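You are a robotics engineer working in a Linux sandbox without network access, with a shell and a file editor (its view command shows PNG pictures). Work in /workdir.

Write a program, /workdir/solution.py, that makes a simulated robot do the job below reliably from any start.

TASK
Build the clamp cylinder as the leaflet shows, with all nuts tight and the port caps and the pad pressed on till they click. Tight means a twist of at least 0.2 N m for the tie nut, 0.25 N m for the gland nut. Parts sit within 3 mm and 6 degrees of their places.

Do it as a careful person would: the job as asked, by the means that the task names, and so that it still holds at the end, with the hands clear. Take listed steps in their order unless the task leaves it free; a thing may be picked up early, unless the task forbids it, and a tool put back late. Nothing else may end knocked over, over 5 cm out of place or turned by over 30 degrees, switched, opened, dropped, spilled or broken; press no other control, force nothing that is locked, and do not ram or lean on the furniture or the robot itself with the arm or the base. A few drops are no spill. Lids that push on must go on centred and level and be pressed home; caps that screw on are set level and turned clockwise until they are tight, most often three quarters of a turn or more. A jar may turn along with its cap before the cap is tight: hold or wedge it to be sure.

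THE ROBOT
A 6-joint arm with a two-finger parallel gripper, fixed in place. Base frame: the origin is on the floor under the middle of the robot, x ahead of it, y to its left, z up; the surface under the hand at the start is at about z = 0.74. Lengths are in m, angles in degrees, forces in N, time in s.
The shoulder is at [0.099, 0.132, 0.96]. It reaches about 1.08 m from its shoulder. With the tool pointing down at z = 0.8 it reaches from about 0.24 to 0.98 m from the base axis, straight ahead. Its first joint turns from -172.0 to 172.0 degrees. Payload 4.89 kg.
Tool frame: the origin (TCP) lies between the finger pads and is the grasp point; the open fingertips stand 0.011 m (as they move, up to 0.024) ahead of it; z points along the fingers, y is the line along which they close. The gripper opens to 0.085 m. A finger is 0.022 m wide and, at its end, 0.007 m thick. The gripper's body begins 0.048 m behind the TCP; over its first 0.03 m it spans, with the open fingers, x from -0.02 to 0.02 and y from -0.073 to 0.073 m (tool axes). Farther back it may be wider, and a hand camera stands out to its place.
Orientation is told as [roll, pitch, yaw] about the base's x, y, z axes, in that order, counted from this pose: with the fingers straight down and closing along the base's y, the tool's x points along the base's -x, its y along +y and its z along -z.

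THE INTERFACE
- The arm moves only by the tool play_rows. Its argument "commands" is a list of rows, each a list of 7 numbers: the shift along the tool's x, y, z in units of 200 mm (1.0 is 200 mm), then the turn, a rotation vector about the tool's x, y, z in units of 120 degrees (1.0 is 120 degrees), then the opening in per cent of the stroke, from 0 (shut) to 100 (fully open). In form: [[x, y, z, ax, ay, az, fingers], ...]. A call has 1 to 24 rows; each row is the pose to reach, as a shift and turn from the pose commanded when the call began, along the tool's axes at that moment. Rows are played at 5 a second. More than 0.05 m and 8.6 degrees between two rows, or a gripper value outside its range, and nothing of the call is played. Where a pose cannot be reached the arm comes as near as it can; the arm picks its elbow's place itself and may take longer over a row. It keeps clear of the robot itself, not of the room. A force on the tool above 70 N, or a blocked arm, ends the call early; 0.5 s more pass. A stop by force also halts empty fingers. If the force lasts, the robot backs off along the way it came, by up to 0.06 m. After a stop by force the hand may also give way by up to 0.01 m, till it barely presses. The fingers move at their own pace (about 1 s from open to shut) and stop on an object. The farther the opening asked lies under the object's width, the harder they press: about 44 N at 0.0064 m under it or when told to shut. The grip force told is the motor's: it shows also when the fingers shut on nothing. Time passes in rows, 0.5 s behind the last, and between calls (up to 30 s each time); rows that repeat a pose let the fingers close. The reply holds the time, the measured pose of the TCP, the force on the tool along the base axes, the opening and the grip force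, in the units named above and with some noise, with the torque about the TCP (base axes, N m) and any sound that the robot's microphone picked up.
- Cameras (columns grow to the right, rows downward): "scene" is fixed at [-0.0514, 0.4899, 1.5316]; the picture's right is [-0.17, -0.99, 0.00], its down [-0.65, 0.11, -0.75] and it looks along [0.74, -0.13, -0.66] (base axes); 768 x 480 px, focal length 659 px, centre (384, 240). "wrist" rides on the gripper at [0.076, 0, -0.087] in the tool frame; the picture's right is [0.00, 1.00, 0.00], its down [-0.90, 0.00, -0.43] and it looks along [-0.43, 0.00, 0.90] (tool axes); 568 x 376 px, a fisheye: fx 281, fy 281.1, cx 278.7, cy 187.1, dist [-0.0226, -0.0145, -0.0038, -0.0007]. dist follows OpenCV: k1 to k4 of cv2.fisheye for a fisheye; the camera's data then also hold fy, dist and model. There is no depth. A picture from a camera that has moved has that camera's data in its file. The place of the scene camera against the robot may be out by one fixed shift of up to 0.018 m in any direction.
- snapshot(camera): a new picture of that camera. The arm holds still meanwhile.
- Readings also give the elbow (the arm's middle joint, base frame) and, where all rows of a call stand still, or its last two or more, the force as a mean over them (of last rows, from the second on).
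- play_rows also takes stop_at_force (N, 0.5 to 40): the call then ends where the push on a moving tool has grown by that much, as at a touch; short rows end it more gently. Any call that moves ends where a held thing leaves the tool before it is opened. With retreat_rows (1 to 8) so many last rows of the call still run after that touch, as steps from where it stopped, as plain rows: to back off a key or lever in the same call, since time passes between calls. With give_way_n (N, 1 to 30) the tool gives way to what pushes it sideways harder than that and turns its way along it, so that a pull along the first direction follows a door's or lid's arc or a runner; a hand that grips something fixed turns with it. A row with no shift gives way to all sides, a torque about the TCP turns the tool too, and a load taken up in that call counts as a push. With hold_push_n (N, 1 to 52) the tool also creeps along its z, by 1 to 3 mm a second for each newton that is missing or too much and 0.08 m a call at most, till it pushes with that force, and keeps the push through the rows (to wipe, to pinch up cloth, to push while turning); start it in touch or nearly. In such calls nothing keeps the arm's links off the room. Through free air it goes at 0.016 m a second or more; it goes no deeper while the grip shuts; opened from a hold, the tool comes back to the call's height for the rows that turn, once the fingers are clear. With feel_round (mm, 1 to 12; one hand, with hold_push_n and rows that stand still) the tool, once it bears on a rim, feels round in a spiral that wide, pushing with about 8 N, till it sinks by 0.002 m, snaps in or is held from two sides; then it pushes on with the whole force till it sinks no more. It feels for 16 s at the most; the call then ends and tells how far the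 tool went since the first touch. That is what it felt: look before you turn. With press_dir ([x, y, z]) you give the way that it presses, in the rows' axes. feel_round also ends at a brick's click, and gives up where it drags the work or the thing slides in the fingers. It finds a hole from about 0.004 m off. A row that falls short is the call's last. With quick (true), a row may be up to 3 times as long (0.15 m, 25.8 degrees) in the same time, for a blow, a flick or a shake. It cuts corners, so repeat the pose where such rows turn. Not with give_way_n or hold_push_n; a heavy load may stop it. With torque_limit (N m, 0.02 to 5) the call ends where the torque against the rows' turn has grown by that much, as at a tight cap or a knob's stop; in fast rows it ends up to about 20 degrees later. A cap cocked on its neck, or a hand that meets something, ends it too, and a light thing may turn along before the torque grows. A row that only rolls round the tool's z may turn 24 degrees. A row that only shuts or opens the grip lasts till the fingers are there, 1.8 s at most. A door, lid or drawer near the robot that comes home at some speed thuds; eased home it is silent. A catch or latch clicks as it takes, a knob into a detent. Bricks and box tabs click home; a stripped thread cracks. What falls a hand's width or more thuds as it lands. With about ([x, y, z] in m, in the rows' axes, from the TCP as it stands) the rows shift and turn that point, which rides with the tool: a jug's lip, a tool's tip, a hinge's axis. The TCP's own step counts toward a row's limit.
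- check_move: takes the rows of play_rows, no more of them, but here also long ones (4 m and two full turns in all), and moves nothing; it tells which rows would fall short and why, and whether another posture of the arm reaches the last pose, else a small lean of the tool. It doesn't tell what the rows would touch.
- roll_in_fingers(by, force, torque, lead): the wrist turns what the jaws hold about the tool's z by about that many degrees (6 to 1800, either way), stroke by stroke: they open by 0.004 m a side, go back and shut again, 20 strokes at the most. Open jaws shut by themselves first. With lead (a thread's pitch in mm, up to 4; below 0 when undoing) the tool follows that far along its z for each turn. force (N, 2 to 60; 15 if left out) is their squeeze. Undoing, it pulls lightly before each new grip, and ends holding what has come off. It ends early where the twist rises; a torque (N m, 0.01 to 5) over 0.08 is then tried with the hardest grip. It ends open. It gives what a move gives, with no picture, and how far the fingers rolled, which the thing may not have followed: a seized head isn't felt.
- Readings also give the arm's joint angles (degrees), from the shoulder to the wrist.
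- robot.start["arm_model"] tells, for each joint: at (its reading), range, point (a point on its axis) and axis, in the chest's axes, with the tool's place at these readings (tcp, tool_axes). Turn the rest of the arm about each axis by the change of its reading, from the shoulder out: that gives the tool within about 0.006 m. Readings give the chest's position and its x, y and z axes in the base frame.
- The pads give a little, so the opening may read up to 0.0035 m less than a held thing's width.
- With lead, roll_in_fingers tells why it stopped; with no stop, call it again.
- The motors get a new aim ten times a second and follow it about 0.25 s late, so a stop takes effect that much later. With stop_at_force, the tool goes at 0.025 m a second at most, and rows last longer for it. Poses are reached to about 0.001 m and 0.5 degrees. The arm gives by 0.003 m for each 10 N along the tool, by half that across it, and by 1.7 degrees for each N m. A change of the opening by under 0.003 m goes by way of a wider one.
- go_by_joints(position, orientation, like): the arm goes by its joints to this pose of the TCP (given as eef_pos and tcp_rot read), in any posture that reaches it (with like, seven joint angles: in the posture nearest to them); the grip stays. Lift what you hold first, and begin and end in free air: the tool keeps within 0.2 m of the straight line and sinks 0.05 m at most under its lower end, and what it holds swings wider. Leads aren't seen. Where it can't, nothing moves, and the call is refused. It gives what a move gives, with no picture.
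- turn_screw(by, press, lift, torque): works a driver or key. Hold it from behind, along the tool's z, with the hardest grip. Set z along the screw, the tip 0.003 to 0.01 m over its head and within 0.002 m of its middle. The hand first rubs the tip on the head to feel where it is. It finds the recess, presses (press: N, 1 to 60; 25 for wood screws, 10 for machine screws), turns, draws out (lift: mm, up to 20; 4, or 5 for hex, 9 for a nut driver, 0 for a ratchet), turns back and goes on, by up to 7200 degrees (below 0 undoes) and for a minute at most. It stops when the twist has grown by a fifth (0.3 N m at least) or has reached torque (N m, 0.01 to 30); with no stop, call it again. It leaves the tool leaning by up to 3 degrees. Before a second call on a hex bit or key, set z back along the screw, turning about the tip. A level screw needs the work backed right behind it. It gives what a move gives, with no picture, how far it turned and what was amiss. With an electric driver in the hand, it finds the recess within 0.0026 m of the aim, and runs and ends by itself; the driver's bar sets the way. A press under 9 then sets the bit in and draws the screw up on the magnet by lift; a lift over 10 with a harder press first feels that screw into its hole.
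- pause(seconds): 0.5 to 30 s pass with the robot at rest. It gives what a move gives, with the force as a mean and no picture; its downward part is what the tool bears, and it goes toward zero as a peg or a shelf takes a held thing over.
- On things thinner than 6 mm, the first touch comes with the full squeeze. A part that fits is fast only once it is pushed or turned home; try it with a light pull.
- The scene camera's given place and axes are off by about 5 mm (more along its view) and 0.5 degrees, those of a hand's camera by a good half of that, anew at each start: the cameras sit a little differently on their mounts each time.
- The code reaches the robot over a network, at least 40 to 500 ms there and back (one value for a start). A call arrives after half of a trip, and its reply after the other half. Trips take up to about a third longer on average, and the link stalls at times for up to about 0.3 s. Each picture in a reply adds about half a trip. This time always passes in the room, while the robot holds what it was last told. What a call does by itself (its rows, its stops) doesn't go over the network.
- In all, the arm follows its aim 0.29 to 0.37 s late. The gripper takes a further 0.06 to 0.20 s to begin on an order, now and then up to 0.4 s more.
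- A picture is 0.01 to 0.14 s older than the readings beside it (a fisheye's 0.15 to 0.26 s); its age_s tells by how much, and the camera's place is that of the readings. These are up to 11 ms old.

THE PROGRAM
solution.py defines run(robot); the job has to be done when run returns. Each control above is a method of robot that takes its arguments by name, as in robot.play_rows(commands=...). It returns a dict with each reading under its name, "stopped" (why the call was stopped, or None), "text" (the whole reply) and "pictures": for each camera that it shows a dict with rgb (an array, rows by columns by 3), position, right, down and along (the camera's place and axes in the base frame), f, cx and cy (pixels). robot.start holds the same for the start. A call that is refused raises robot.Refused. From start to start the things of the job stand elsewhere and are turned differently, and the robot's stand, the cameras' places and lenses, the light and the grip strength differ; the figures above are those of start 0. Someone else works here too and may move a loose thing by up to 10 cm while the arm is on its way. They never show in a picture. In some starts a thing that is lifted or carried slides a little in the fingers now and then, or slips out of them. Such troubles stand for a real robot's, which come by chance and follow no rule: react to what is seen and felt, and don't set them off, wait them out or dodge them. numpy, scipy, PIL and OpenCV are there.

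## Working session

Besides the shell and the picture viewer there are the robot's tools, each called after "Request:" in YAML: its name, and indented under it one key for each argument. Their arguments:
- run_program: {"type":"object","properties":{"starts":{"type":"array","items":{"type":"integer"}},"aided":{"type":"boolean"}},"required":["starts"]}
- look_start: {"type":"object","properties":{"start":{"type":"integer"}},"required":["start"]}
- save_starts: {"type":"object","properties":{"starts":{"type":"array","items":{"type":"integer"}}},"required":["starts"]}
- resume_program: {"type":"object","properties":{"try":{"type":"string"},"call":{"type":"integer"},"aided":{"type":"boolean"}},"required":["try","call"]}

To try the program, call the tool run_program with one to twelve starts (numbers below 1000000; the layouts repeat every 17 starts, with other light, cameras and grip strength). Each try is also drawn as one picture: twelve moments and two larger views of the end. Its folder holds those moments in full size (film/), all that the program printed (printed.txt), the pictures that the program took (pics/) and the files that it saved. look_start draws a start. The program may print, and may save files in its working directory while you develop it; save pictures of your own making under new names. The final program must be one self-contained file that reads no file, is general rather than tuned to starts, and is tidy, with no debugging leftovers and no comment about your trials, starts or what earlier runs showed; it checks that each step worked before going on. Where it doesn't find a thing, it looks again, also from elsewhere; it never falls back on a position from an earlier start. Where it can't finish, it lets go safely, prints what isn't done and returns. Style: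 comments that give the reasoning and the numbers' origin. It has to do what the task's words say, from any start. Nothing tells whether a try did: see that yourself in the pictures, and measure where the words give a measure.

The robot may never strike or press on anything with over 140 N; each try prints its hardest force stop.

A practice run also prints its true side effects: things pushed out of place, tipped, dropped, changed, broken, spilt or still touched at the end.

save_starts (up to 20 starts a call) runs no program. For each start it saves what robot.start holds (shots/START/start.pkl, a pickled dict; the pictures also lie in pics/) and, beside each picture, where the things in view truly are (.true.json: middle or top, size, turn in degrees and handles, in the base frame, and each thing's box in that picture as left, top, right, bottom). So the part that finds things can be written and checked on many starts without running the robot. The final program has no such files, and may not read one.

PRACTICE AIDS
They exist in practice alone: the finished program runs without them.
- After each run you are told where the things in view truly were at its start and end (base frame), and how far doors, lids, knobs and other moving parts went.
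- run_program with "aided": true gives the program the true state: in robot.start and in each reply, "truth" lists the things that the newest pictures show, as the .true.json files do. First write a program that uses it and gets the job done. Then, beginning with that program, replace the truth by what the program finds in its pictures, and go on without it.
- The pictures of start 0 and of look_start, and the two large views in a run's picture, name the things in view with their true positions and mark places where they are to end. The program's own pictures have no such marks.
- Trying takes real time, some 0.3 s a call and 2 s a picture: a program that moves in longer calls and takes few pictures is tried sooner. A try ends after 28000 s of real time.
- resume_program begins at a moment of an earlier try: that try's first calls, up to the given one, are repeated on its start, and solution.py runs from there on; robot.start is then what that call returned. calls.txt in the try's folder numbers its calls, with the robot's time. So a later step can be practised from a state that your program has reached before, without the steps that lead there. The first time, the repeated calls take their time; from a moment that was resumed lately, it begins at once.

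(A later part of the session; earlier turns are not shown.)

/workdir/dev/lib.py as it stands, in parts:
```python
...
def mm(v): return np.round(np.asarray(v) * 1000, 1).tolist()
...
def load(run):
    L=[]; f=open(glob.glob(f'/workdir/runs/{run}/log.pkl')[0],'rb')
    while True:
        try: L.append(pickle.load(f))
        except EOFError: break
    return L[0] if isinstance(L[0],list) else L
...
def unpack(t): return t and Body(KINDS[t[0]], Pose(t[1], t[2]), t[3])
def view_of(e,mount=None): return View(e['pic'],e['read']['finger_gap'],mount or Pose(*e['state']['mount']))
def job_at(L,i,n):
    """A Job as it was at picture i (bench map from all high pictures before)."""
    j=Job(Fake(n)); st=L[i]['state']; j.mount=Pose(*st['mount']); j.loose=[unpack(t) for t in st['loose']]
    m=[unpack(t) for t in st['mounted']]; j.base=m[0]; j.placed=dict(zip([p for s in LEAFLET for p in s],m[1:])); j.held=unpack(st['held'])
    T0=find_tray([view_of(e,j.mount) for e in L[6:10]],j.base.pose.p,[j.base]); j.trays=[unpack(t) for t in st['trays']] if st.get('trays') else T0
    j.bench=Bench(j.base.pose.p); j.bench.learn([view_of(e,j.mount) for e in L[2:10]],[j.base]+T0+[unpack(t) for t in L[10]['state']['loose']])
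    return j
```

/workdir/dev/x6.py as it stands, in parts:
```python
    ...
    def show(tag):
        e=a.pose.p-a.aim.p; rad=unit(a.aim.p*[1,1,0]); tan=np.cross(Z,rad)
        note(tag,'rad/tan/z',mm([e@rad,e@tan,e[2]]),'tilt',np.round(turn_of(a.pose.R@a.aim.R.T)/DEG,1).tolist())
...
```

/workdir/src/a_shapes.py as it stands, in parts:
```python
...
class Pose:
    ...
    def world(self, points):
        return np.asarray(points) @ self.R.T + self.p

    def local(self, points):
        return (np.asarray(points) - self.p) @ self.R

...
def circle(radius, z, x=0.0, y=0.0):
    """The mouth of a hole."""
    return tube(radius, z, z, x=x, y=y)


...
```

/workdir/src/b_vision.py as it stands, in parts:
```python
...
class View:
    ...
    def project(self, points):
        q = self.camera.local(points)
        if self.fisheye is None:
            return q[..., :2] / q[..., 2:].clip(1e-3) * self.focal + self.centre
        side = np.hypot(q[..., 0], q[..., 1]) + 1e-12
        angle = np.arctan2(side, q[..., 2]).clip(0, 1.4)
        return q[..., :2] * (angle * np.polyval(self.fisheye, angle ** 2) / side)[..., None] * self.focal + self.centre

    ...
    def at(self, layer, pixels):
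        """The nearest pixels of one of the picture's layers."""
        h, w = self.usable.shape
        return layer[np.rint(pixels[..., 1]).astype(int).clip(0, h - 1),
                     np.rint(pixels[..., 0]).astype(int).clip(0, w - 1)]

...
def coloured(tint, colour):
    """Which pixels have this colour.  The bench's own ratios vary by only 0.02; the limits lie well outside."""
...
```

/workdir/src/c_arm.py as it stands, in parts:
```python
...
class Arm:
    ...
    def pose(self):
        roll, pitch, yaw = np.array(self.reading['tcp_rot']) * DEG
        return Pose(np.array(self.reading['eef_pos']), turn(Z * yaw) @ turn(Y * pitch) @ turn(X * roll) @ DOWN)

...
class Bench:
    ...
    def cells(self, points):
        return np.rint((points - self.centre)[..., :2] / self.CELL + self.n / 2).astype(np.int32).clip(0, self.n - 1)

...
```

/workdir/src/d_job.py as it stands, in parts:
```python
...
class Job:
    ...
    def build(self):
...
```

```bash
cd /workdir && for n in 18 26; do grep -B9 -A12 "thread has not" runs/019_start$n/trace.txt | cut -c1-175; echo; done; grep -B9 -A6 "sticks 24" runs/019_start20/trace.txt | cut -c1-260;  grep -B8 "fingers met" runs/019_start26/trace.txt | cut -c1-175
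```

```text
803 t1757/2828 play 24 stop_at_f=6 foot [-0.1, 0.0, 114.4] [0.6, -0.3, 74.5] F [0.5, -0.9, 0.5] T [-0.02, -0.02, 0.01] g 45.4 33 
804 t1759/2835 play 7 stop_at_f=6 foot [-0.0, 0.6, 110.0] [0.6, -0.4, 74.6] F [1.3, 2.3, 1.2] T [0.01, -0.01, -0.01] g 45.1 32 stopped in row 6: FORCE
805 t1760/2841 play 2  foot [-0.0, 0.6, 110.0] [0.7, -0.4, 74.6] F [2.6, 3.2, 1.4] T [0.04, -0.06, 0.0] g 45.1 31 
806 t1762/2848 play 3 stop_at_f=10 foot [0.0, 0.5, 109.9] [0.6, -0.1, 74.5] F [-0.8, 2.8, 5.0] T [-0.04, 0.04, 0.02] g 45.1 32 
807 t1768/2867 play 24 torque_li=0.15 foot [-0.1, 1.6, 109.7] [0.2, -0.2, -117.2] F [0.3, 5.1, 4.8] T [0.28, -0.03, 0.01] g 45.1 31 
808 t1770/2873 play 7 torque_li=0.15 foot [0.2, 1.4, 109.8] [0.3, -0.5, -165.4] F [-1.8, 4.2, 6.0] T [0.16, -0.04, 0.05] g 45.1 31 
809 t1772/2876 play 2  foot [0.2, 1.5, 109.8] [0.3, -0.4, -165.5] F [0.4, 0.5, 3.2] T [0.01, -0.08, -0.03] g 45.1 32 
810 t1774/2882 play 9 stop_at_f=4 foot [-0.4, 0.9, 113.3] [0.4, -0.5, -165.5] F [0.8, 0.2, -0.3] T [-0.02, -0.04, 0.0] g 45.1 32 
811 t1776/2884 play 2  foot [-0.6, 0.9, 111.9] [0.4, -0.5, -165.5] F [0.0, -0.4, -0.6] T [-0.01, -0.01, 0.04] g 45.1 31 
   # TROUBLE its thread has not caught
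812 t1777/2886 play 2  foot [-0.6, 0.9, 111.9] [0.4, -0.5, -165.5] F [0.1, -0.2, -0.5] T [-0.01, 0.01, 0.02] g 45.1 31 
813 t1782/2893 play 20 stop_at_f=12 foot [0.7, 1.2, 167.6] [0.4, -0.5, -165.5] F [0.6, 0.4, -0.4] T [0.01, 0.01, 0.0] g 45.1 31 
814 t1784/2894 play 2  foot [-0.3, 1.2, 171.8] [0.4, -0.5, -165.5] F [-0.0, 0.4, -0.3] T [-0.02, -0.02, -0.01] g 45.1 31 
815 t1790/2901 play 24  foot [-0.0, -0.6, 171.3] [0.4, 0.3, 33.1] F [-0.7, -0.6, -0.6] T [0.01, -0.01, 0.01] g 45.1 31 
816 t1792/2904 play 6  foot [0.3, -0.7, 171.8] [0.4, -0.4, 74.7] F [0.8, -0.4, -0.6] T [0.0, 0.0, 0.02] g 45.1 31 
817 snap 105
   # in hand [0.6, -0.2, 0.3] 0.49
818 t1795/2909 play 8  foot [0.0, -0.1, 159.3] [0.4, -0.4, 74.6] F [-1.1, 0.1, -0.4] T [-0.06, -0.02, -0.05] g 45.1 31 
819 t1796/2910 play 2  foot [-0.9, 0.5, 160.2] [0.4, -0.4, 74.6] F [0.1, 0.3, -0.9] T [-0.0, 0.01, -0.02] g 45.1 31 
820 t1798/2912 play 2  foot [0.4, 0.7, 162.0] [0.4, -0.4, 74.6] F [0.4, 1.0, -1.0] T [0.02, -0.01, -0.01] g 45.1 32 
821 t1804/2918 play 24 stop_at_f=6 foot [1.2, -0.5, 113.7] [0.4, -0.4, 74.6] F [-0.3, -0.4, -1.0] T [0.01, 0.02, 0.02] g 45.1 31 
822 t1805/2922 play 7 stop_at_f=6 foot [-0.1, 0.4, 109.9] [0.4, -0.3, 74.6] F [-0.6, -0.3, 0.1] T [-0.01, 0.04, -0.02] g 45.1 32 stopped in row 5: FORCE

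1066 t2512/3710 play 24 stop_at_f=6 foot [0.0, -0.9, 113.8] [0.0, 0.1, -150.0] F [-0.2, -0.8, -0.4] T [-0.02, -0.0, 0.01] g 45.2 35 
1067 t2513/3713 play 6 stop_at_f=6 foot [-0.4, 0.7, 110.5] [0.1, 0.1, -150.0] F [-1.9, -0.1, 0.7] T [0.01, 0.06, 0.03] g 45.2 35 stopped in row 5: FORCE
1068 t2515/3718 play 2  foot [-0.4, 0.7, 110.5] [0.0, 0.1, -150.0] F [0.1, 0.1, 0.2] T [-0.0, 0.01, 0.03] g 45.2 36 
1069 t2516/3724 play 3 stop_at_f=10 foot [-0.4, 0.7, 110.5] [0.0, 0.0, -149.9] F [-0.4, 0.4, 3.7] T [0.04, -0.09, 0.04] g 45.2 36 
1070 t2522/3741 play 24 torque_li=0.15 foot [-1.1, -0.4, 110.2] [0.5, -0.3, 18.0] F [1.4, -2.1, 4.0] T [-0.07, 0.06, 0.04] g 45.2 36 
1071 t2525/3748 play 7 torque_li=0.15 foot [-1.5, -0.3, 110.6] [0.5, 0.2, -30.0] F [-0.6, -1.5, 4.8] T [-0.01, 0.11, 0.04] g 45.2 35 
1072 t2526/3751 play 2  foot [-1.5, -0.2, 110.6] [0.3, 0.3, -29.9] F [-1.1, 0.3, 0.3] T [0.01, 0.08, -0.02] g 45.2 35 
1073 t2529/3757 play 9 stop_at_f=4 foot [-1.9, -0.2, 115.0] [0.3, 0.4, -29.9] F [0.7, -0.3, -0.4] T [-0.0, 0.01, 0.0] g 45.2 36 
1074 t2531/3760 play 2  foot [-1.9, -0.2, 115.0] [0.3, 0.4, -29.9] F [0.3, -0.7, -0.7] T [-0.02, -0.02, -0.03] g 45.2 36 
   # TROUBLE its thread has not caught
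1075 t2532/3763 play 2  foot [-1.9, -0.2, 115.0] [0.3, 0.4, -29.9] F [0.2, -0.3, -0.8] T [0.01, 0.05, 0.02] g 45.2 36 
1076 t2537/3769 play 19 stop_at_f=12 foot [-2.5, -0.3, 167.2] [0.3, 0.4, -29.9] F [0.2, 0.8, -0.4] T [-0.02, -0.02, 0.01] g 45.2 35 
1077 t2539/3770 play 2  foot [-2.1, -0.1, 172.1] [0.3, 0.4, -29.9] F [0.3, -0.8, -0.1] T [-0.02, -0.01, 0.01] g 45.2 36 
1078 t2545/3777 play 24  foot [-0.5, 1.5, 172.3] [0.0, -0.1, 168.7] F [0.3, 0.1, -0.7] T [-0.04, 0.04, 0.0] g 45.2 35 
1079 t2547/3780 play 6  foot [-0.1, -0.0, 172.7] [0.0, -0.1, -150.1] F [-0.4, 0.2, 0.0] T [-0.02, 0.03, 0.01] g 45.2 35 
1080 snap 178
   # in hand [0.0, -0.7, -0.1] 0.42
1081 t2550/3785 play 8  foot [-0.2, -1.3, 161.3] [0.0, -0.1, -150.2] F [-0.2, 0.8, -1.1] T [-0.01, -0.02, -0.02] g 45.2 36 
1082 t2552/3786 play 2  foot [0.0, 0.2, 160.8] [0.0, -0.1, -149.7] F [-0.3, -0.1, 0.1] T [-0.02, -0.02, 0.02] g 45.2 36 
1083 t2558/3792 play 24 stop_at_f=6 foot [0.1, 0.3, 112.7] [0.0, -0.1, -149.7] F [-0.1, -0.9, -0.6] T [0.01, 0.0, -0.02] g 45.2 36 
1084 t2560/3796 play 6 stop_at_f=6 foot [-0.1, 0.5, 110.6] [0.0, -0.2, -149.7] F [-0.5, -0.2, 1.5] T [0.0, -0.02, -0.03] g 45.2 35 stopped in row 5: FORCE
1085 t2561/3799 play 2  foot [-0.2, 0.6, 110.7] [-0.1, 0.0, -149.7] F [-2.9, -2.6, 1.2] T [-0.06, 0.04, -0.02] g 45.2 36 

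75 t179/355 play 5  foot [294.5, 117.3, 167.0] [-0.2, 0.0, 90.2] F [0.1, 0.6, -5.6] T [-0.01, 0.05, -0.01] g 36.1 41 
76 t184/364 play 24  foot [-0.5, -0.2, 166.9] [-0.2, -0.2, -91.1] F [0.1, -0.5, -4.0] T [0.03, -0.0, 0.0] g 35.7 42 
77 t186/366 play 3  foot [-0.0, 0.0, 118.2] [-0.2, -0.2, -91.0] F [-0.4, 0.4, -5.7] T [-0.0, -0.07, 0.01] g 35.7 42 
78 snap 24
   # in hand [0.7, -0.4, 3.7] 0.3
79 t189/372 play 6  foot [0.0, -0.5, 104.5] [-0.3, -0.2, -92.3] F [0.4, 0.5, -4.3] T [-0.02, -0.02, 0.02] g 35.7 42 
80 t191/376 play 19 stop_at_f=6 foot [-0.5, 0.6, 102.1] [0.0, -0.2, -92.6] F [-0.6, -0.5, -1.8] T [-0.01, 0.08, -0.13] g 35.7 42 stopped in row 5: FORCE
81 t208/404 play 2 hold_push=10 feel_roun=3 foot [0.0, -2.9, 101.1] [0.1, -0.2, -92.2] F [0.4, 0.2, 3.2] T [0.02, 0.02, 0.06] g 35.2 42 the tool went since the first touch: [-0.0004, 0.0028, -0.0009]
82 t210/407 play 17 stop_at_f=6 foot [-0.0, -2.8, 101.1] [0.1, -0.2, -92.4] F [0.0, 1.1, 2.1] T [0.1, -0.28, -0.01] g 35.2 42 stopped in row 3: FORCE
   # TROUBLE it sticks 24 mm too high
83 t211/410 play 2  foot [-1.0, -3.2, 101.1] [0.1, -0.2, -92.4] F [0.3, 0.4, -2.8] T [-0.08, 0.02, -0.02] g 35.2 42 
84 t213/414 play 5 stop_at_f=12 foot [-1.1, -3.4, 110.8] [0.0, -0.2, -92.4] F [-0.3, -0.7, -5.1] T [0.0, 0.01, 0.0] g 35.2 41 
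85 t214/416 play 2  foot [-0.6, -0.6, 117.1] [-0.7, 0.0, -92.4] F [0.6, -1.2, -4.8] T [0.01, 0.01, 0.01] g 35.2 42 
86 snap 25
   # in hand [0.3, 0.5, -1.9] 0.19
87 t217/422 play 3  foot [-0.5, 0.1, 166.8] [-0.7, 0.0, -92.4] F [0.5, -0.2, -5.3] T [-0.0, -0.06, 0.03] g 35.2 42 
   # grasp blue port cap 0 [330, 0, 0] 0
868 t2019/3219 play 14  tcp [406.3, -130.0, 86.7] [0.0, 0.2, 150.6] F [-0.0, 0.6, -0.2] T [-0.01, -0.01, 0.01] g 35.3 0 
869 snap 125
   # confirm blue port cap [1.0, -1.2, 0.0] 0.63 0.95 1.0
870 t2022/3224 play 6  tcp [403.5, -130.9, 80.0] [0.0, -0.3, 150.1] F [-0.3, -0.6, 0.7] T [-0.02, -0.02, -0.01] g 35.3 0 
871 t2023/3225 play 2  tcp [403.1, -131.6, 78.8] [0.0, -0.3, 150.1] F [0.5, -0.9, 0.5] T [0.04, 0.01, 0.02] g 35.3 0 
872 t2025/3227 play 2  tcp [404.2, -132.0, 78.1] [0.0, 0.2, 150.1] F [-0.5, -0.1, -0.3] T [-0.01, -0.03, 0.0] g 35.3 0 
873 t2028/3229 play 13 stop_at_f=5 tcp [405.0, -133.0, 48.4] [0.2, 0.1, 150.1] F [0.6, 0.1, 0.4] T [0.01, -0.02, -0.01] g 35.8 0 stopped in row 10: FORCE
   # TROUBLE the fingers met something on the way down
--
900 t2114/3316 play 18  tcp [393.1, -42.5, 88.9] [0.0, 0.0, 135.2] F [0.6, 0.8, -0.1] T [0.01, 0.03, 0.03] g 35.3 0 
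901 snap 136
   # confirm blue port cap [-0.1, -0.0, 0.0] 0.61 0.92 1.0
902 t2117/3319 play 6  tcp [389.6, -45.1, 80.7] [0.0, 0.0, 135.2] F [-0.2, -0.7, -0.3] T [0.01, -0.01, 0.0] g 35.3 0 
903 t2119/3320 play 2  tcp [389.7, -45.1, 80.8] [0.0, 0.0, 135.2] F [-0.1, -0.3, 0.8] T [0.01, 0.02, -0.04] g 35.3 0 
904 t2120/3321 play 2  tcp [389.7, -45.1, 80.8] [0.0, 0.0, 134.7] F [-0.2, -0.5, 0.2] T [0.01, 0.02, 0.0] g 35.3 0 
905 t2122/3322 play 2  tcp [391.2, -44.6, 80.5] [0.0, 0.0, 134.7] F [0.1, -0.1, -0.2] T [-0.01, -0.0, -0.01] g 35.3 0 
906 t2125/3324 play 13 stop_at_f=5 tcp [390.4, -45.0, 40.0] [0.2, -0.1, 134.7] F [-1.4, -0.3, -0.3] T [-0.02, -0.01, 0.02] g 35.3 0 stopped in row 11: FORCE
   # TROUBLE the fingers met something on the way down
```

```bash
cd /workdir && cat > /tmp/f.py <<'E'
exec(open('/workdir/dev/lib.py').read())
L=load('019_start26'); base=unpack(L[125]['state']['mounted'][0]); ims=[]
for i in (8,9,125,136):
    v=view_of(L[i],Pose(*L[125]['state']['mount'])); im=v.rgb.copy()
    for x,z,c in [(440,0,(255,255,0)),(440,60,(0,255,0)),(440,100,(255,0,0))]:
        for p in v.project(base.pose.world([[x/1e3,y,z/1e3] for y in np.arange(-0.3,0.12,0.01)])): cv2.circle(im,tuple(np.rint(p).astype(int)),1,c,-1)
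    ims.append(im)
cv2.imwrite('/workdir/v/show.png',np.vstack([np.hstack(ims[i:i+2]) for i in range(0,len(ims),2)])[...,::-1])
E
python3 /tmp/f.py
```

```text
(no output)
```

View /workdir/v/show.png

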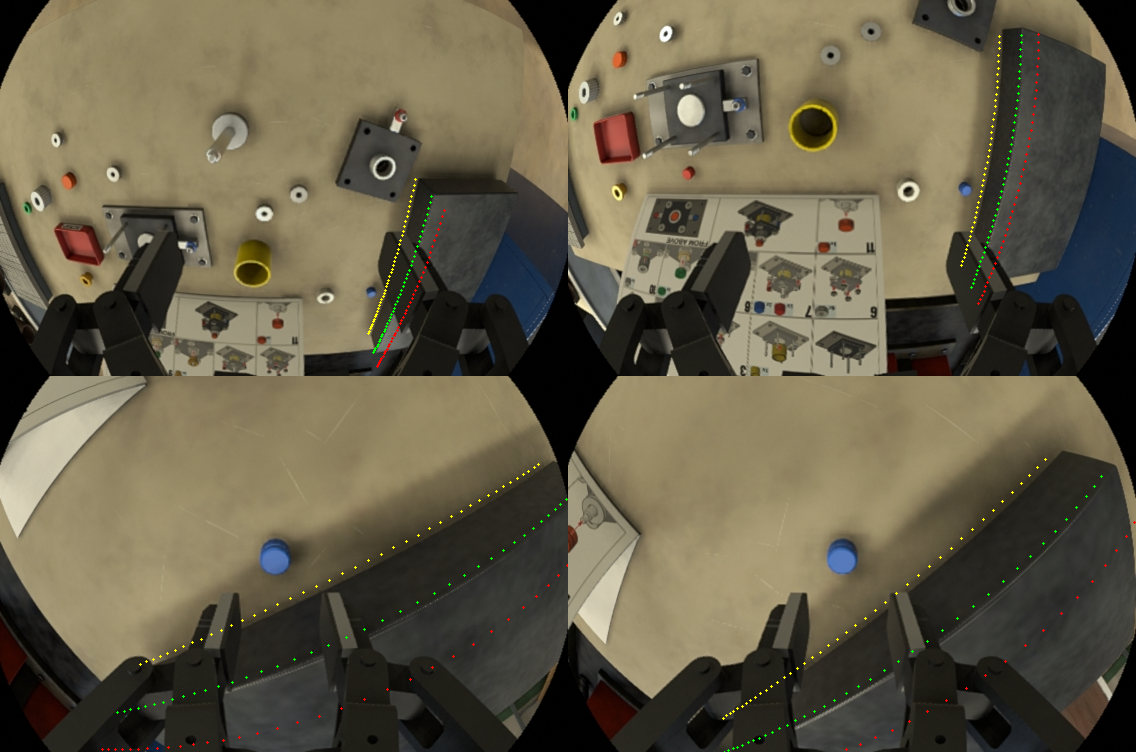

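```bash
cd /workdir && awk '/^873 t/{p=1} /^935 t/{p=0} p' runs/019_start26/trace.txt | grep -v "play [0-9]*  tcp" | cut -c1-190; cat > /tmp/f.py <<'E'
exec(open('/workdir/dev/lib.py').read())
L=load('019_start26'); j=job_at(L,125,9); j.bench.build(j.mounted)
for y in (-0.2,-0.13,-0.045,0.05):
    P=j.base.pose.world([[x,y,0] for x in np.arange(0.42,0.47,0.001)]); x,yy=j.bench.cells(P).T; print(y,420+np.argmax(j.bench.heights[yy,x]>0),end='; ')
for i in range(125,146):
    for t in L[i]['truth']:
        if t['name']=='port cap' and j.base.pose.local(t['centre'])[0]>0.2: print(i,mm(j.base.pose.local(t['centre'])),t['tilt'],end='; ')
E
python3 /tmp/f.py
```

```text
873 t2028/3229 play 13 stop_at_f=5 tcp [405.0, -133.0, 48.4] [0.2, 0.1, 150.1] F [0.6, 0.1, 0.4] T [0.01, -0.02, -0.01] g 35.8 0 stopped in row 10: FORCE
   # TROUBLE the fingers met something on the way down
877 snap 126
879 snap 127
881 snap 128
883 snap 129
   # survey 4 [('blue port cap', 0.42)] missing ['gland bush'] tray [([-199.9, -30.4, 0.0], np.float64(0.53))]
885 snap 130
888 snap 131
890 snap 132
   # examined [391.8, -45.4] blue port cap tilt 0 at [390.6, -44.7, 7.1] score 0.59 close 0.41 colour 0.95
893 snap 133
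895 snap 134
898 snap 135
   # examined [-242.4, -150.1] gland bush tilt 0 at [-227.6, -135.7, 12.0] score 0.58 close 0.47 colour 0.75
   # grasp blue port cap 0 [315, 0, 0] 0
901 snap 136
   # confirm blue port cap [-0.1, -0.0, 0.0] 0.61 0.92 1.0
906 t2125/3324 play 13 stop_at_f=5 tcp [390.4, -45.0, 40.0] [0.2, -0.1, 134.7] F [-1.4, -0.3, -0.3] T [-0.02, -0.01, 0.02] g 35.3 0 stopped in row 11: FORCE
   # TROUBLE the fingers met something on the way down
910 snap 137
912 snap 138
915 snap 139
917 snap 140
   # survey 4 [('blue port cap', 0.42)] missing ['gland bush'] tray [([-200.3, -31.1, 0.0], np.float64(0.48))]
919 snap 141
922 snap 142
924 snap 143
   # examined [391.5, -45.4] blue port cap tilt 0 at [390.8, -44.6, 7.1] score 0.60 close 0.43 colour 0.92
927 snap 144
929 snap 145
931 snap 146
   # examined [-224.9, -150.1] gland bush tilt 0 at [-227.6, -135.9, 12.0] score 0.56 close 0.46 colour 0.60
   # grasp blue port cap 0 [210, 0, 0] 0
934 snap 147
   # confirm blue port cap [-0.1, -0.2, 0.0] 0.61 0.92 1.0
-0.2 452; -0.13 452; -0.045 452; 0.05 449; 125 [404.0, -132.5, 7.2] 0; 126 [390.9, -45.5, 7.2] 0; 127 [390.9, -45.5, 7.2] 0; 128 [390.9, -45.5, 7.2] 0; 129 [390.9, -45.5, 7.2] 0; 130 [390.9, -45.5, 7.2] 0; 131 [390.9, -45.5, 7.2] 0; 132 [390.9, -45.5, 7.2] 0; 133 [390.9, -45.5, 7.2] 0; 134 [390.9, -45.5, 7.2] 0; 135 [390.9, -45.5, 7.2] 0; 136 [390.9, -45.5, 7.2] 0; 137 [390.9, -45.5, 7.2] 0; 138 [390.9, -45.5, 7.2] 0; 139 [390.9, -45.5, 7.2] 0; 140 [390.9, -45.5, 7.2] 0; 141 [390.9, -45.5, 7.2] 0; 142 [390.9, -45.5, 7.2] 0; 143 [390.9, -45.5, 7.2] 0; 144 [390.9, -45.5, 7.2] 0; 145 [390.9, -45.5, 7.2] 0; 
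```

```bash
cd /workdir && cat > /tmp/f.py <<'E'
exec(open('/workdir/dev/lib.py').read())
np.set_printoptions(linewidth=220,precision=2,suppress=True)
ims=[]
for n in (17,19,21,22,24,26,27,28):
    L=load('019_start%d'%n); st=L[10]['state']; base=unpack(st['mounted'][0]); row=[]
    for i,s in ((9,1),(6,-1)):
        v=view_of(L[i],Pose(*st['mount'])); xs=np.arange(0.40,0.50,0.0005); G=np.array([[[s*x,y,0] for x in xs] for y in np.arange(-0.12,0.0,0.002)])
        U=v.project(base.pose.world(G)); im=v.at(v.rgb,U).copy(); b=v.at(coloured(v.tint,'bench'),U); T=np.median(v.at(v.tint,U),0)
        im[:12][b[:12]]=(0,200,0); im[-6:,::20]=255; row.append(im)
        if s>0 or n<22: print(n,s,'light',T[40:140:8,0],'blue',T[72:140:16,2])
    ims.append(np.hstack(row))
cv2.imwrite('/workdir/v/a.png',cv2.resize(np.vstack(ims),None,fx=2,fy=1.3)[...,::-1])
E
python3 /tmp/f.py
```

```text
17 1 light [-0.54 -0.55 -0.64 -0.7  -0.75 -0.79 -0.89 -1.21 -1.2  -1.17 -1.16 -1.15 -1.12] blue [-0.03  0.03  0.11  0.12  0.12]
17 -1 light [-0.05 -0.16 -0.26 -0.31 -0.35 -0.39 -0.43 -0.49 -0.57 -0.7  -0.86 -1.01 -1.29] blue [-0.    0.01  0.01 -0.    0.1 ]
19 1 light [-0.18 -0.21 -0.25 -0.31 -0.38 -0.45 -0.61 -1.05 -1.08 -1.06 -1.04 -1.02 -1.03] blue [0.01 0.04 0.11 0.13 0.13]
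19 -1 light [-0.05 -0.1  -0.16 -0.21 -0.25 -0.28 -0.32 -0.37 -0.46 -0.64 -0.88 -1.09 -1.36] blue [-0.    0.01  0.01 -0.    0.11]
21 1 light [-0.23 -0.26 -0.29 -0.36 -0.42 -0.51 -0.64 -1.06 -1.07 -1.06 -1.03 -1.02 -1.02] blue [0.   0.04 0.13 0.13 0.13]
21 -1 light [-0.01 -0.08 -0.15 -0.19 -0.23 -0.26 -0.3  -0.36 -0.44 -0.58 -0.76 -0.95 -1.23] blue [-0.    0.    0.01  0.    0.09]
22 1 light [-0.31 -0.33 -0.38 -0.43 -0.5  -0.57 -0.7  -1.08 -1.17 -1.16 -1.13 -1.11 -1.09] blue [0.   0.03 0.11 0.12 0.13]
24 1 light [-0.26 -0.28 -0.32 -0.38 -0.44 -0.51 -0.63 -1.06 -1.1  -1.07 -1.06 -1.05 -1.04] blue [0.   0.04 0.14 0.14 0.15]
26 1 light [-0.29 -0.31 -0.35 -0.41 -0.47 -0.53 -0.65 -1.08 -1.12 -1.1  -1.07 -1.06 -1.05] blue [0.01 0.04 0.13 0.15 0.15]
27 1 light [-0.37 -0.4  -0.45 -0.51 -0.57 -0.65 -0.82 -1.21 -1.27 -1.26 -1.23 -1.22 -1.22] blue [0.   0.03 0.1  0.12 0.1 ]
28 1 light [-0.31 -0.32 -0.35 -0.41 -0.47 -0.55 -0.71 -1.11 -1.15 -1.14 -1.11 -1.1  -1.09] blue [-0.    0.03  0.13  0.15  0.14]
```

View /workdir/v/a.png

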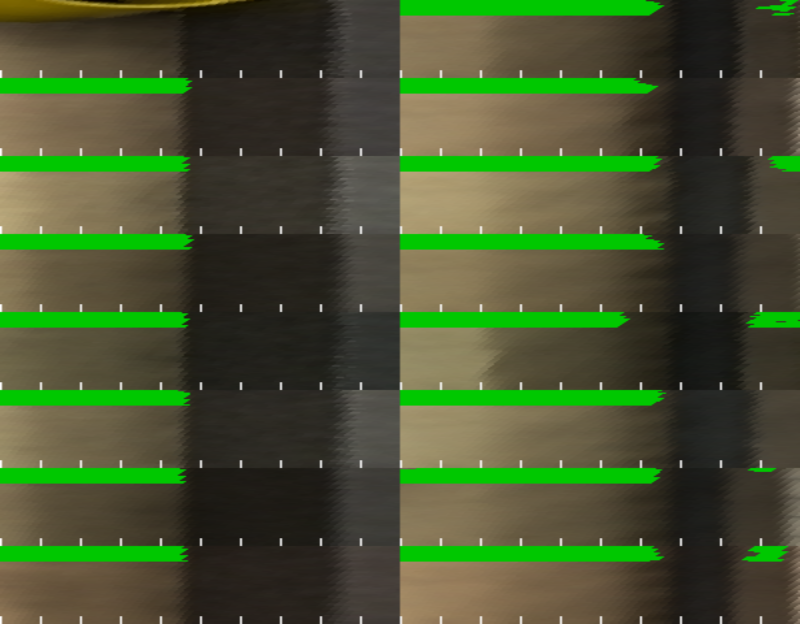

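```bash
cd /workdir && ls && wc -l src/*.py && mkdir -p bak/src_019 && cp src/*.py bak/src_019/ && cat mk.sh && cat src/a_shapes.py
```

```text
__pycache__
bak
dev
mk.sh
pics
runs
shots
solution.py
src
start0
v
  299 src/a_shapes.py
  382 src/b_vision.py
  301 src/c_arm.py
  750 src/d_job.py
 1732 total
#!/bin/bash
cd /workdir; cat src/*.py dev/wrap.py dev/$1.py > solution.py; python3 -m py_compile solution.py
"""Builds the clamp cylinder of the leaflet.

The hand camera is first calibrated on the bolted-down base.  Each part is then found by fitting its outline to
the pictures, picked up, measured again in the fingers, and put on by feel.  Every step is checked in a new
picture, and by the click or the twist where the job names one.

Lengths are in m unless they are given to tube() or box() or multiplied by MM; angles are in radians.
"""
from collections import Counter
from dataclasses import dataclass
from functools import cache
from itertools import product

import cv2
import numpy as np
from scipy.ndimage import map_coordinates

MM = 0.001
DEG = np.pi / 180
X, Y, Z = np.eye(3)
ALL_ROUND = np.arange(0, 360, 15) * DEG


class Trouble(Exception):
    """A step did not work, and is worth another try; the text says what was seen or felt."""


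class Failure(Exception):
    """A step did not work in any try."""


def turn(vector):
    """Rotation matrix of a rotation vector."""
    return cv2.Rodrigues(np.asarray(vector, float))[0]


def turn_of(matrix):
    """Rotation vector of a rotation matrix."""
    return cv2.Rodrigues(np.ascontiguousarray(matrix))[0].ravel()


def swing(a, b):
    """The smallest rotation vector that takes direction a to direction b."""
    axis = np.cross(a, b)
    sine = np.linalg.norm(axis)
    return axis / max(sine, 1e-12) * np.arctan2(sine, a @ b)


def unit(v):
    return v / (np.linalg.norm(v, axis=-1, keepdims=True) + 1e-12)


def wrap(angle):
    return (angle + np.pi) % (2 * np.pi) - np.pi


def bearing(v):
    return np.arctan2(v[1], v[0])


def heading(angle):
    return np.stack([np.cos(angle), np.sin(angle), np.zeros_like(angle)], -1)


@dataclass(frozen=True, eq=False)
class Pose:
    p: np.ndarray
    R: np.ndarray

    def world(self, points):
        return np.asarray(points) @ self.R.T + self.p

    def local(self, points):
        return (np.asarray(points) - self.p) @ self.R

    def __matmul__(self, other):
        return Pose(self.world(other.p), self.R @ other.R)

    def inverse(self):
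        return Pose(-self.p @ self.R, self.R.T)

    def shifted(self, by):
        return Pose(self.p + by, self.R)

    def is_near(self, other, shift, angle):
        return np.linalg.norm(self.p - other.p) < shift and np.linalg.norm(turn_of(self.R.T @ other.R)) < angle

    def turned(self, vector, about):
        R = turn(vector)
        return Pose(about + R @ (self.p - about), R @ self.R)


def upright(p, yaw=0.0):
    return Pose(np.asarray(p, float), turn(Z * yaw))


# ------------------------------------------------------------------------------------------------ the things

def tube(radius, bottom, top, bore=0.0, x=0.0, y=0.0):
    return 'tube', np.array([x, y, radius, bore, bottom, top]) * MM


def circle(radius, z, x=0.0, y=0.0):
    """The mouth of a hole."""
    return tube(radius, z, z, x=x, y=y)


def box(x0, x1, y0, y1, bottom, top):
    return 'box', np.array([x0, y0, bottom, x1, y1, top]) * MM


def port(bottom, top):
    """The arm, coloured collar and nipple of an air port, on the +x side of a plate."""
    return [box(51, 84.8, -7.2, 7.2, bottom, top), tube(9, top, top + 3.5, x=76.2),
            tube(5.3, top + 3.5, top + 12.2, x=76.2)]


@dataclass(frozen=True, eq=False)
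class Kind:
    """A kind of part.  Its frame lies in the middle of its foot, with z along its axis."""
    name: str
    colour: str
    solids: list      # the first one's upper rim is the ring that the search looks for
    width: float = 0  # between the fingers
    tips: float = 0   # height of the fingertips over the foot when it is held upright
    rests: tuple = (0, 90, 180)  # tilts in degrees at which it can come to rest

    @property
    def height(self):
        return max(size[5] for _, size in self.solids)

    @property
    def waist(self):
        """Height of the point that the fingers go for; on the piston rod it is kept near the heavy piston."""
        return min(self.height / 2, 50 * MM)

    @property
    def round(self):
        return all(form == 'tube' for form, _ in self.solids)


# All sizes are in mm, measured by fitting these same outlines to close pictures from many sides.  The lower rims
# are given as they show against their shadows, which is up to 1.6 mm off the foot.
CORNERS = [(1, 1), (-1, -1), (-1, 1), (1, -1)]  # crosswise, the order in which tie nuts are done up
TIE = 39.1                                      # tie rods stand at (+-TIE, +-TIE)
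BASE = Kind('base', 'steel',
            [tube(23.6, 25.5, 31), box(-50.7, 50.7, -50.7, 50.7, 10.7, 25.5), box(-99, 99, -59.5, 59.5, 0, 10.7)]
            + [tube(3.7, 25.5, 105.5, x=i * TIE, y=j * TIE) for i, j in CORNERS]
            + [tube(6.2, 10.7, 14.3, x=i * 85.3, y=j * 45.1) for i, j in CORNERS] + port(10.7, 24.4))
BARREL = Kind('barrel', 'yellow', [tube(29.1, -0.5, 54.7, 26)], 58 * MM, 30 * MM, (0, 90))
ROD = Kind('piston rod', 'steel', [tube(24.1, 0, 19.5), tube(7.8, 19.5, 116.4), tube(4.7, 116.4, 125)],
           16 * MM, 85 * MM, (0, 100))
RING = Kind('stop ring', 'steel', [tube(15.9, 1.4, 16, 8.5)], 32 * MM, 3 * MM, (0, 90))
HEAD = Kind('head', 'steel',
            [tube(17.1, 20.2, 34.3, 12.9), box(-51, 51, -51, 51, 4.6, 20.2)]
            + [circle(4.7, 20.2, i * TIE, j * TIE) for i, j in CORNERS] + port(4.6, 19.3),
            35.5 * MM, 22 * MM, (0,))
NUT = Kind('tie nut', 'steel', [tube(12.6, 4.5, 15.4, 4.3), tube(8.5, 0, 4.5, 5)], 26 * MM, 4.5 * MM)
BLUE_CAP, RED_CAP = (Kind(f'{colour} port cap', colour, [tube(9.2, 0.5, 13), circle(8.2, 14.2), circle(6.9, 0.5)],
                          19 * MM, 3.5 * MM) for colour in ('blue', 'red'))
BUSH = Kind('gland bush', 'yellow', [tube(16.1, 15.4, 24, 8.8), tube(11.4, 0, 15.4, 8.8)], 33 * MM, 17 * MM,
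            (0, 74, 180))
WIPER = Kind('wiper', 'green', [tube(14.3, 0, 10.9, 8.9)], 29 * MM, 3 * MM, (0, 90))
GLAND = Kind('gland nut', 'steel', [tube(22.4, 28, 31.8, 9.5), tube(22.4, -1, 28, 19)], 46 * MM, 12 * MM)
PAD = Kind('clamp pad', 'orange', [tube(14.4, -1, 15.7), circle(6.5, -1)], 30 * MM, 3 * MM)
PARTS = [BARREL, ROD, RING, HEAD, NUT, BLUE_CAP, RED_CAP, BUSH, WIPER, GLAND, PAD]
TRAY = Kind('scrap tray', 'red',
            [box(-55, 55, -42.5, 42.5, 0, 3), box(-55, -52.5, -42.5, 42.5, 0, 28), box(52.5, 55, -42.5, 42.5, 0, 28),
             box(-55, 55, -42.5, -40, 0, 28), box(-55, 55, 40, 42.5, 0, 28)], rests=(0,))


@dataclass(eq=False)
class Body:
    kind: Kind
    pose: Pose
    score: float = 0.0  # how well the pictures bear it out, see agreement()

    @property
    def middle(self):
        return self.pose.world(Z * self.kind.waist)

    @property
    def tilt(self):
        return np.arccos(self.pose.R[2, 2].clip(-1, 1))

    @property
    def standing(self):
        return self.tilt < 20 * DEG

    @property
    def lying(self):
        return np.sin(self.tilt) > 0.5

    @property
    def ground(self):
        """The point under its middle on the level of its lowest edge."""
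        edges = [max(z, 0) * np.cos(self.tilt) - s[2] * np.sin(self.tilt)
                 for form, s in self.kind.solids if form == 'tube' for z in s[4:6]]
        return np.r_[self.middle[:2], self.pose.p[2] + min([0] + edges)]

    def hulls(self):
        """For each solid, points whose convex hull it fills."""
        for form, s in self.kind.solids:
            if form == 'box':
                yield self.pose.world(list(product(*zip(s[:3], s[3:]))))
            else:
                yield self.pose.world(np.vstack([heading(ALL_ROUND) * s[2] + [s[0], s[1], z] for z in s[4:6]]))

    def hides(self, points, eye):
        """Which of the points this body hides from the eye."""
        start = self.pose.local(points)
        way = self.pose.local(eye) - start
        way[np.abs(way) < 1e-9] = 1e-9
        skin = 0.15 * MM  # so that a solid does not hide its own edges
        hidden = np.zeros(len(start), bool)
        for form, s in self.kind.solids:
            if form == 'box':
                a, b = (s[:3] + skin - start) / way, (s[3:] - skin - start) / way
                hidden |= np.minimum(a, b).max(1).clip(0) < np.maximum(a, b).min(1).clip(None, 1)
            elif s[5] - s[4] > 2 * skin:
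                a, b = (s[4] + skin - start[:, 2]) / way[:, 2], (s[5] - skin - start[:, 2]) / way[:, 2]
                off, flat = start[:, :2] - s[:2], (way[:, :2] ** 2).sum(1)
                mid = -(off * way[:, :2]).sum(1) / flat
                miss = (off ** 2).sum(1) - flat * mid ** 2
                outer, inner = (np.sqrt((r * r - miss).clip(0) / flat) for r in (s[2] - skin, s[3] + skin))
                enter = np.maximum(np.minimum(a, b), mid - outer).clip(0)
                leave = np.minimum(np.maximum(a, b), mid + outer).clip(None, 1)
                hidden |= (enter < leave) & ((enter < mid - inner) | (leave > mid + inner))
        return hidden

    def outline(self, eye, step):
        """Points on the edges and silhouettes that the eye can see, and the edges' directions."""
        step = 1.25 ** np.round(np.log(step) / np.log(1.25))  # a few fixed steps, so that edge_points() can cache
        points, directions = ([table] for table in edge_points(self.kind, step))
        to_eye = self.pose.local(eye)
        for x, y, radius, _, bottom, top in (size for form, size in self.kind.solids if form == 'tube'):
            away = to_eye[:2] - (x, y)
            grazes = bearing(away) + np.array([-1, 1]) * np.arccos(min(1, radius / (np.hypot(*away) + 1e-9)))
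            heights = bottom + shares(top - bottom, step) * (top - bottom)
            points.append((heading(grazes)[:, None] * radius + (x, y, 0) + heights[:, None] * Z).reshape(-1, 3))
            directions.append(np.tile(Z, (2 * len(heights), 1)))
        points = self.pose.world(np.vstack(points))
        seen = ~self.hides(points, eye)
        return points[seen], np.vstack(directions)[seen] @ self.pose.R.T


def resting(kind, ground, tilt=0.0, yaw=0.0):
    """A part that rests on this point, tilted towards this bearing."""
    part = Body(kind, Pose(np.zeros(3), turn(Z * yaw) @ turn(Y * tilt)))
    return Body(kind, part.pose.shifted(ground - part.ground))


def shares(length, step):
    n = max(2, int(length / step))
    return (np.arange(n) + 0.5) / n


@cache
def edge_points(kind, step):
    """Points about a step apart on all edges of a kind of part, and the edges' directions, in its own frame."""
    points, directions = [], []
    for form, s in kind.solids:
        if form == 'box':
            for axis, side in product(range(3), product((0, 1), repeat=2)):
                a, b = (np.where(np.insert(side, axis, end), s[3:], s[:3]) for end in (0, 1))
                points.append(a + shares(np.linalg.norm(b - a), step)[:, None] * (b - a))
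                directions.append(np.tile(np.eye(3)[axis], (len(points[-1]), 1)))
        else:
            for radius, z in product(s[2:4][s[2:4] > 0], s[4:6]):
                angles = 2 * np.pi * shares(2 * np.pi * radius, step)
                points.append(heading(angles) * radius + [s[0], s[1], z])
                directions.append(heading(angles + np.pi / 2))
    return np.vstack(points), np.vstack(directions)


# ------------------------------------------------------------------------------------------------ the gripper

# The hand camera in the tool frame: the data sheet's place and axes (it is tilted by 25.5 degrees).
CAMERA = Pose(np.array([0.0762, 0, -0.0865]), turn(Y * -25.5 * DEG) @ turn(Z * 90 * DEG))
STROKE = 85 * MM


def tip_reach(gap):
    """How far the fingertips stand ahead of the TCP; measured by touching the bench at these openings."""
    return np.interp(gap / MM, [0, 17, 30, 43, 59, 72, 85], [23.9, 24.2, 23.6, 22.2, 19.1, 15.5, 10.7]) * MM


def gripper_pieces(gap):
    """The fingers, links and palm as convex prisms in the tool frame (traced from the hand camera's view)."""
    y, tip = gap / 2 / MM, tip_reach(gap) / MM
    elbow = 68 - 4 * gap / STROKE
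    profiles = [(11, [(y, tip), (y + 7, tip), (y + 7, tip - 38), (y, tip - 38)]),
                (9, [(y + 7, tip - 12), (y + 11, tip - 16), (y + 17, tip - 44), (y + 7, tip - 44)]),
                (14, [(y + 7, tip - 42), (y + 31, tip - 47), (y + 31, tip - 58), (y + 7, tip - 52)]),
                (19.5, [(y + 2, tip - 41), (y + 14, tip - 41), (20, -77), (7, -77)]),
                (14, [(y + 32, tip - 50), (y + 20, tip - 50), (elbow - 14, -84), (elbow, -78)]),
                (21, [(0, -62), (30, -62), (elbow - 10, -84), (0, -90)])]
    return [np.array([[(x, side * a, b) for a, b in profile] for x in (-half, half)]) * MM
            for side in (-1, 1) for half, profile in profiles]
```

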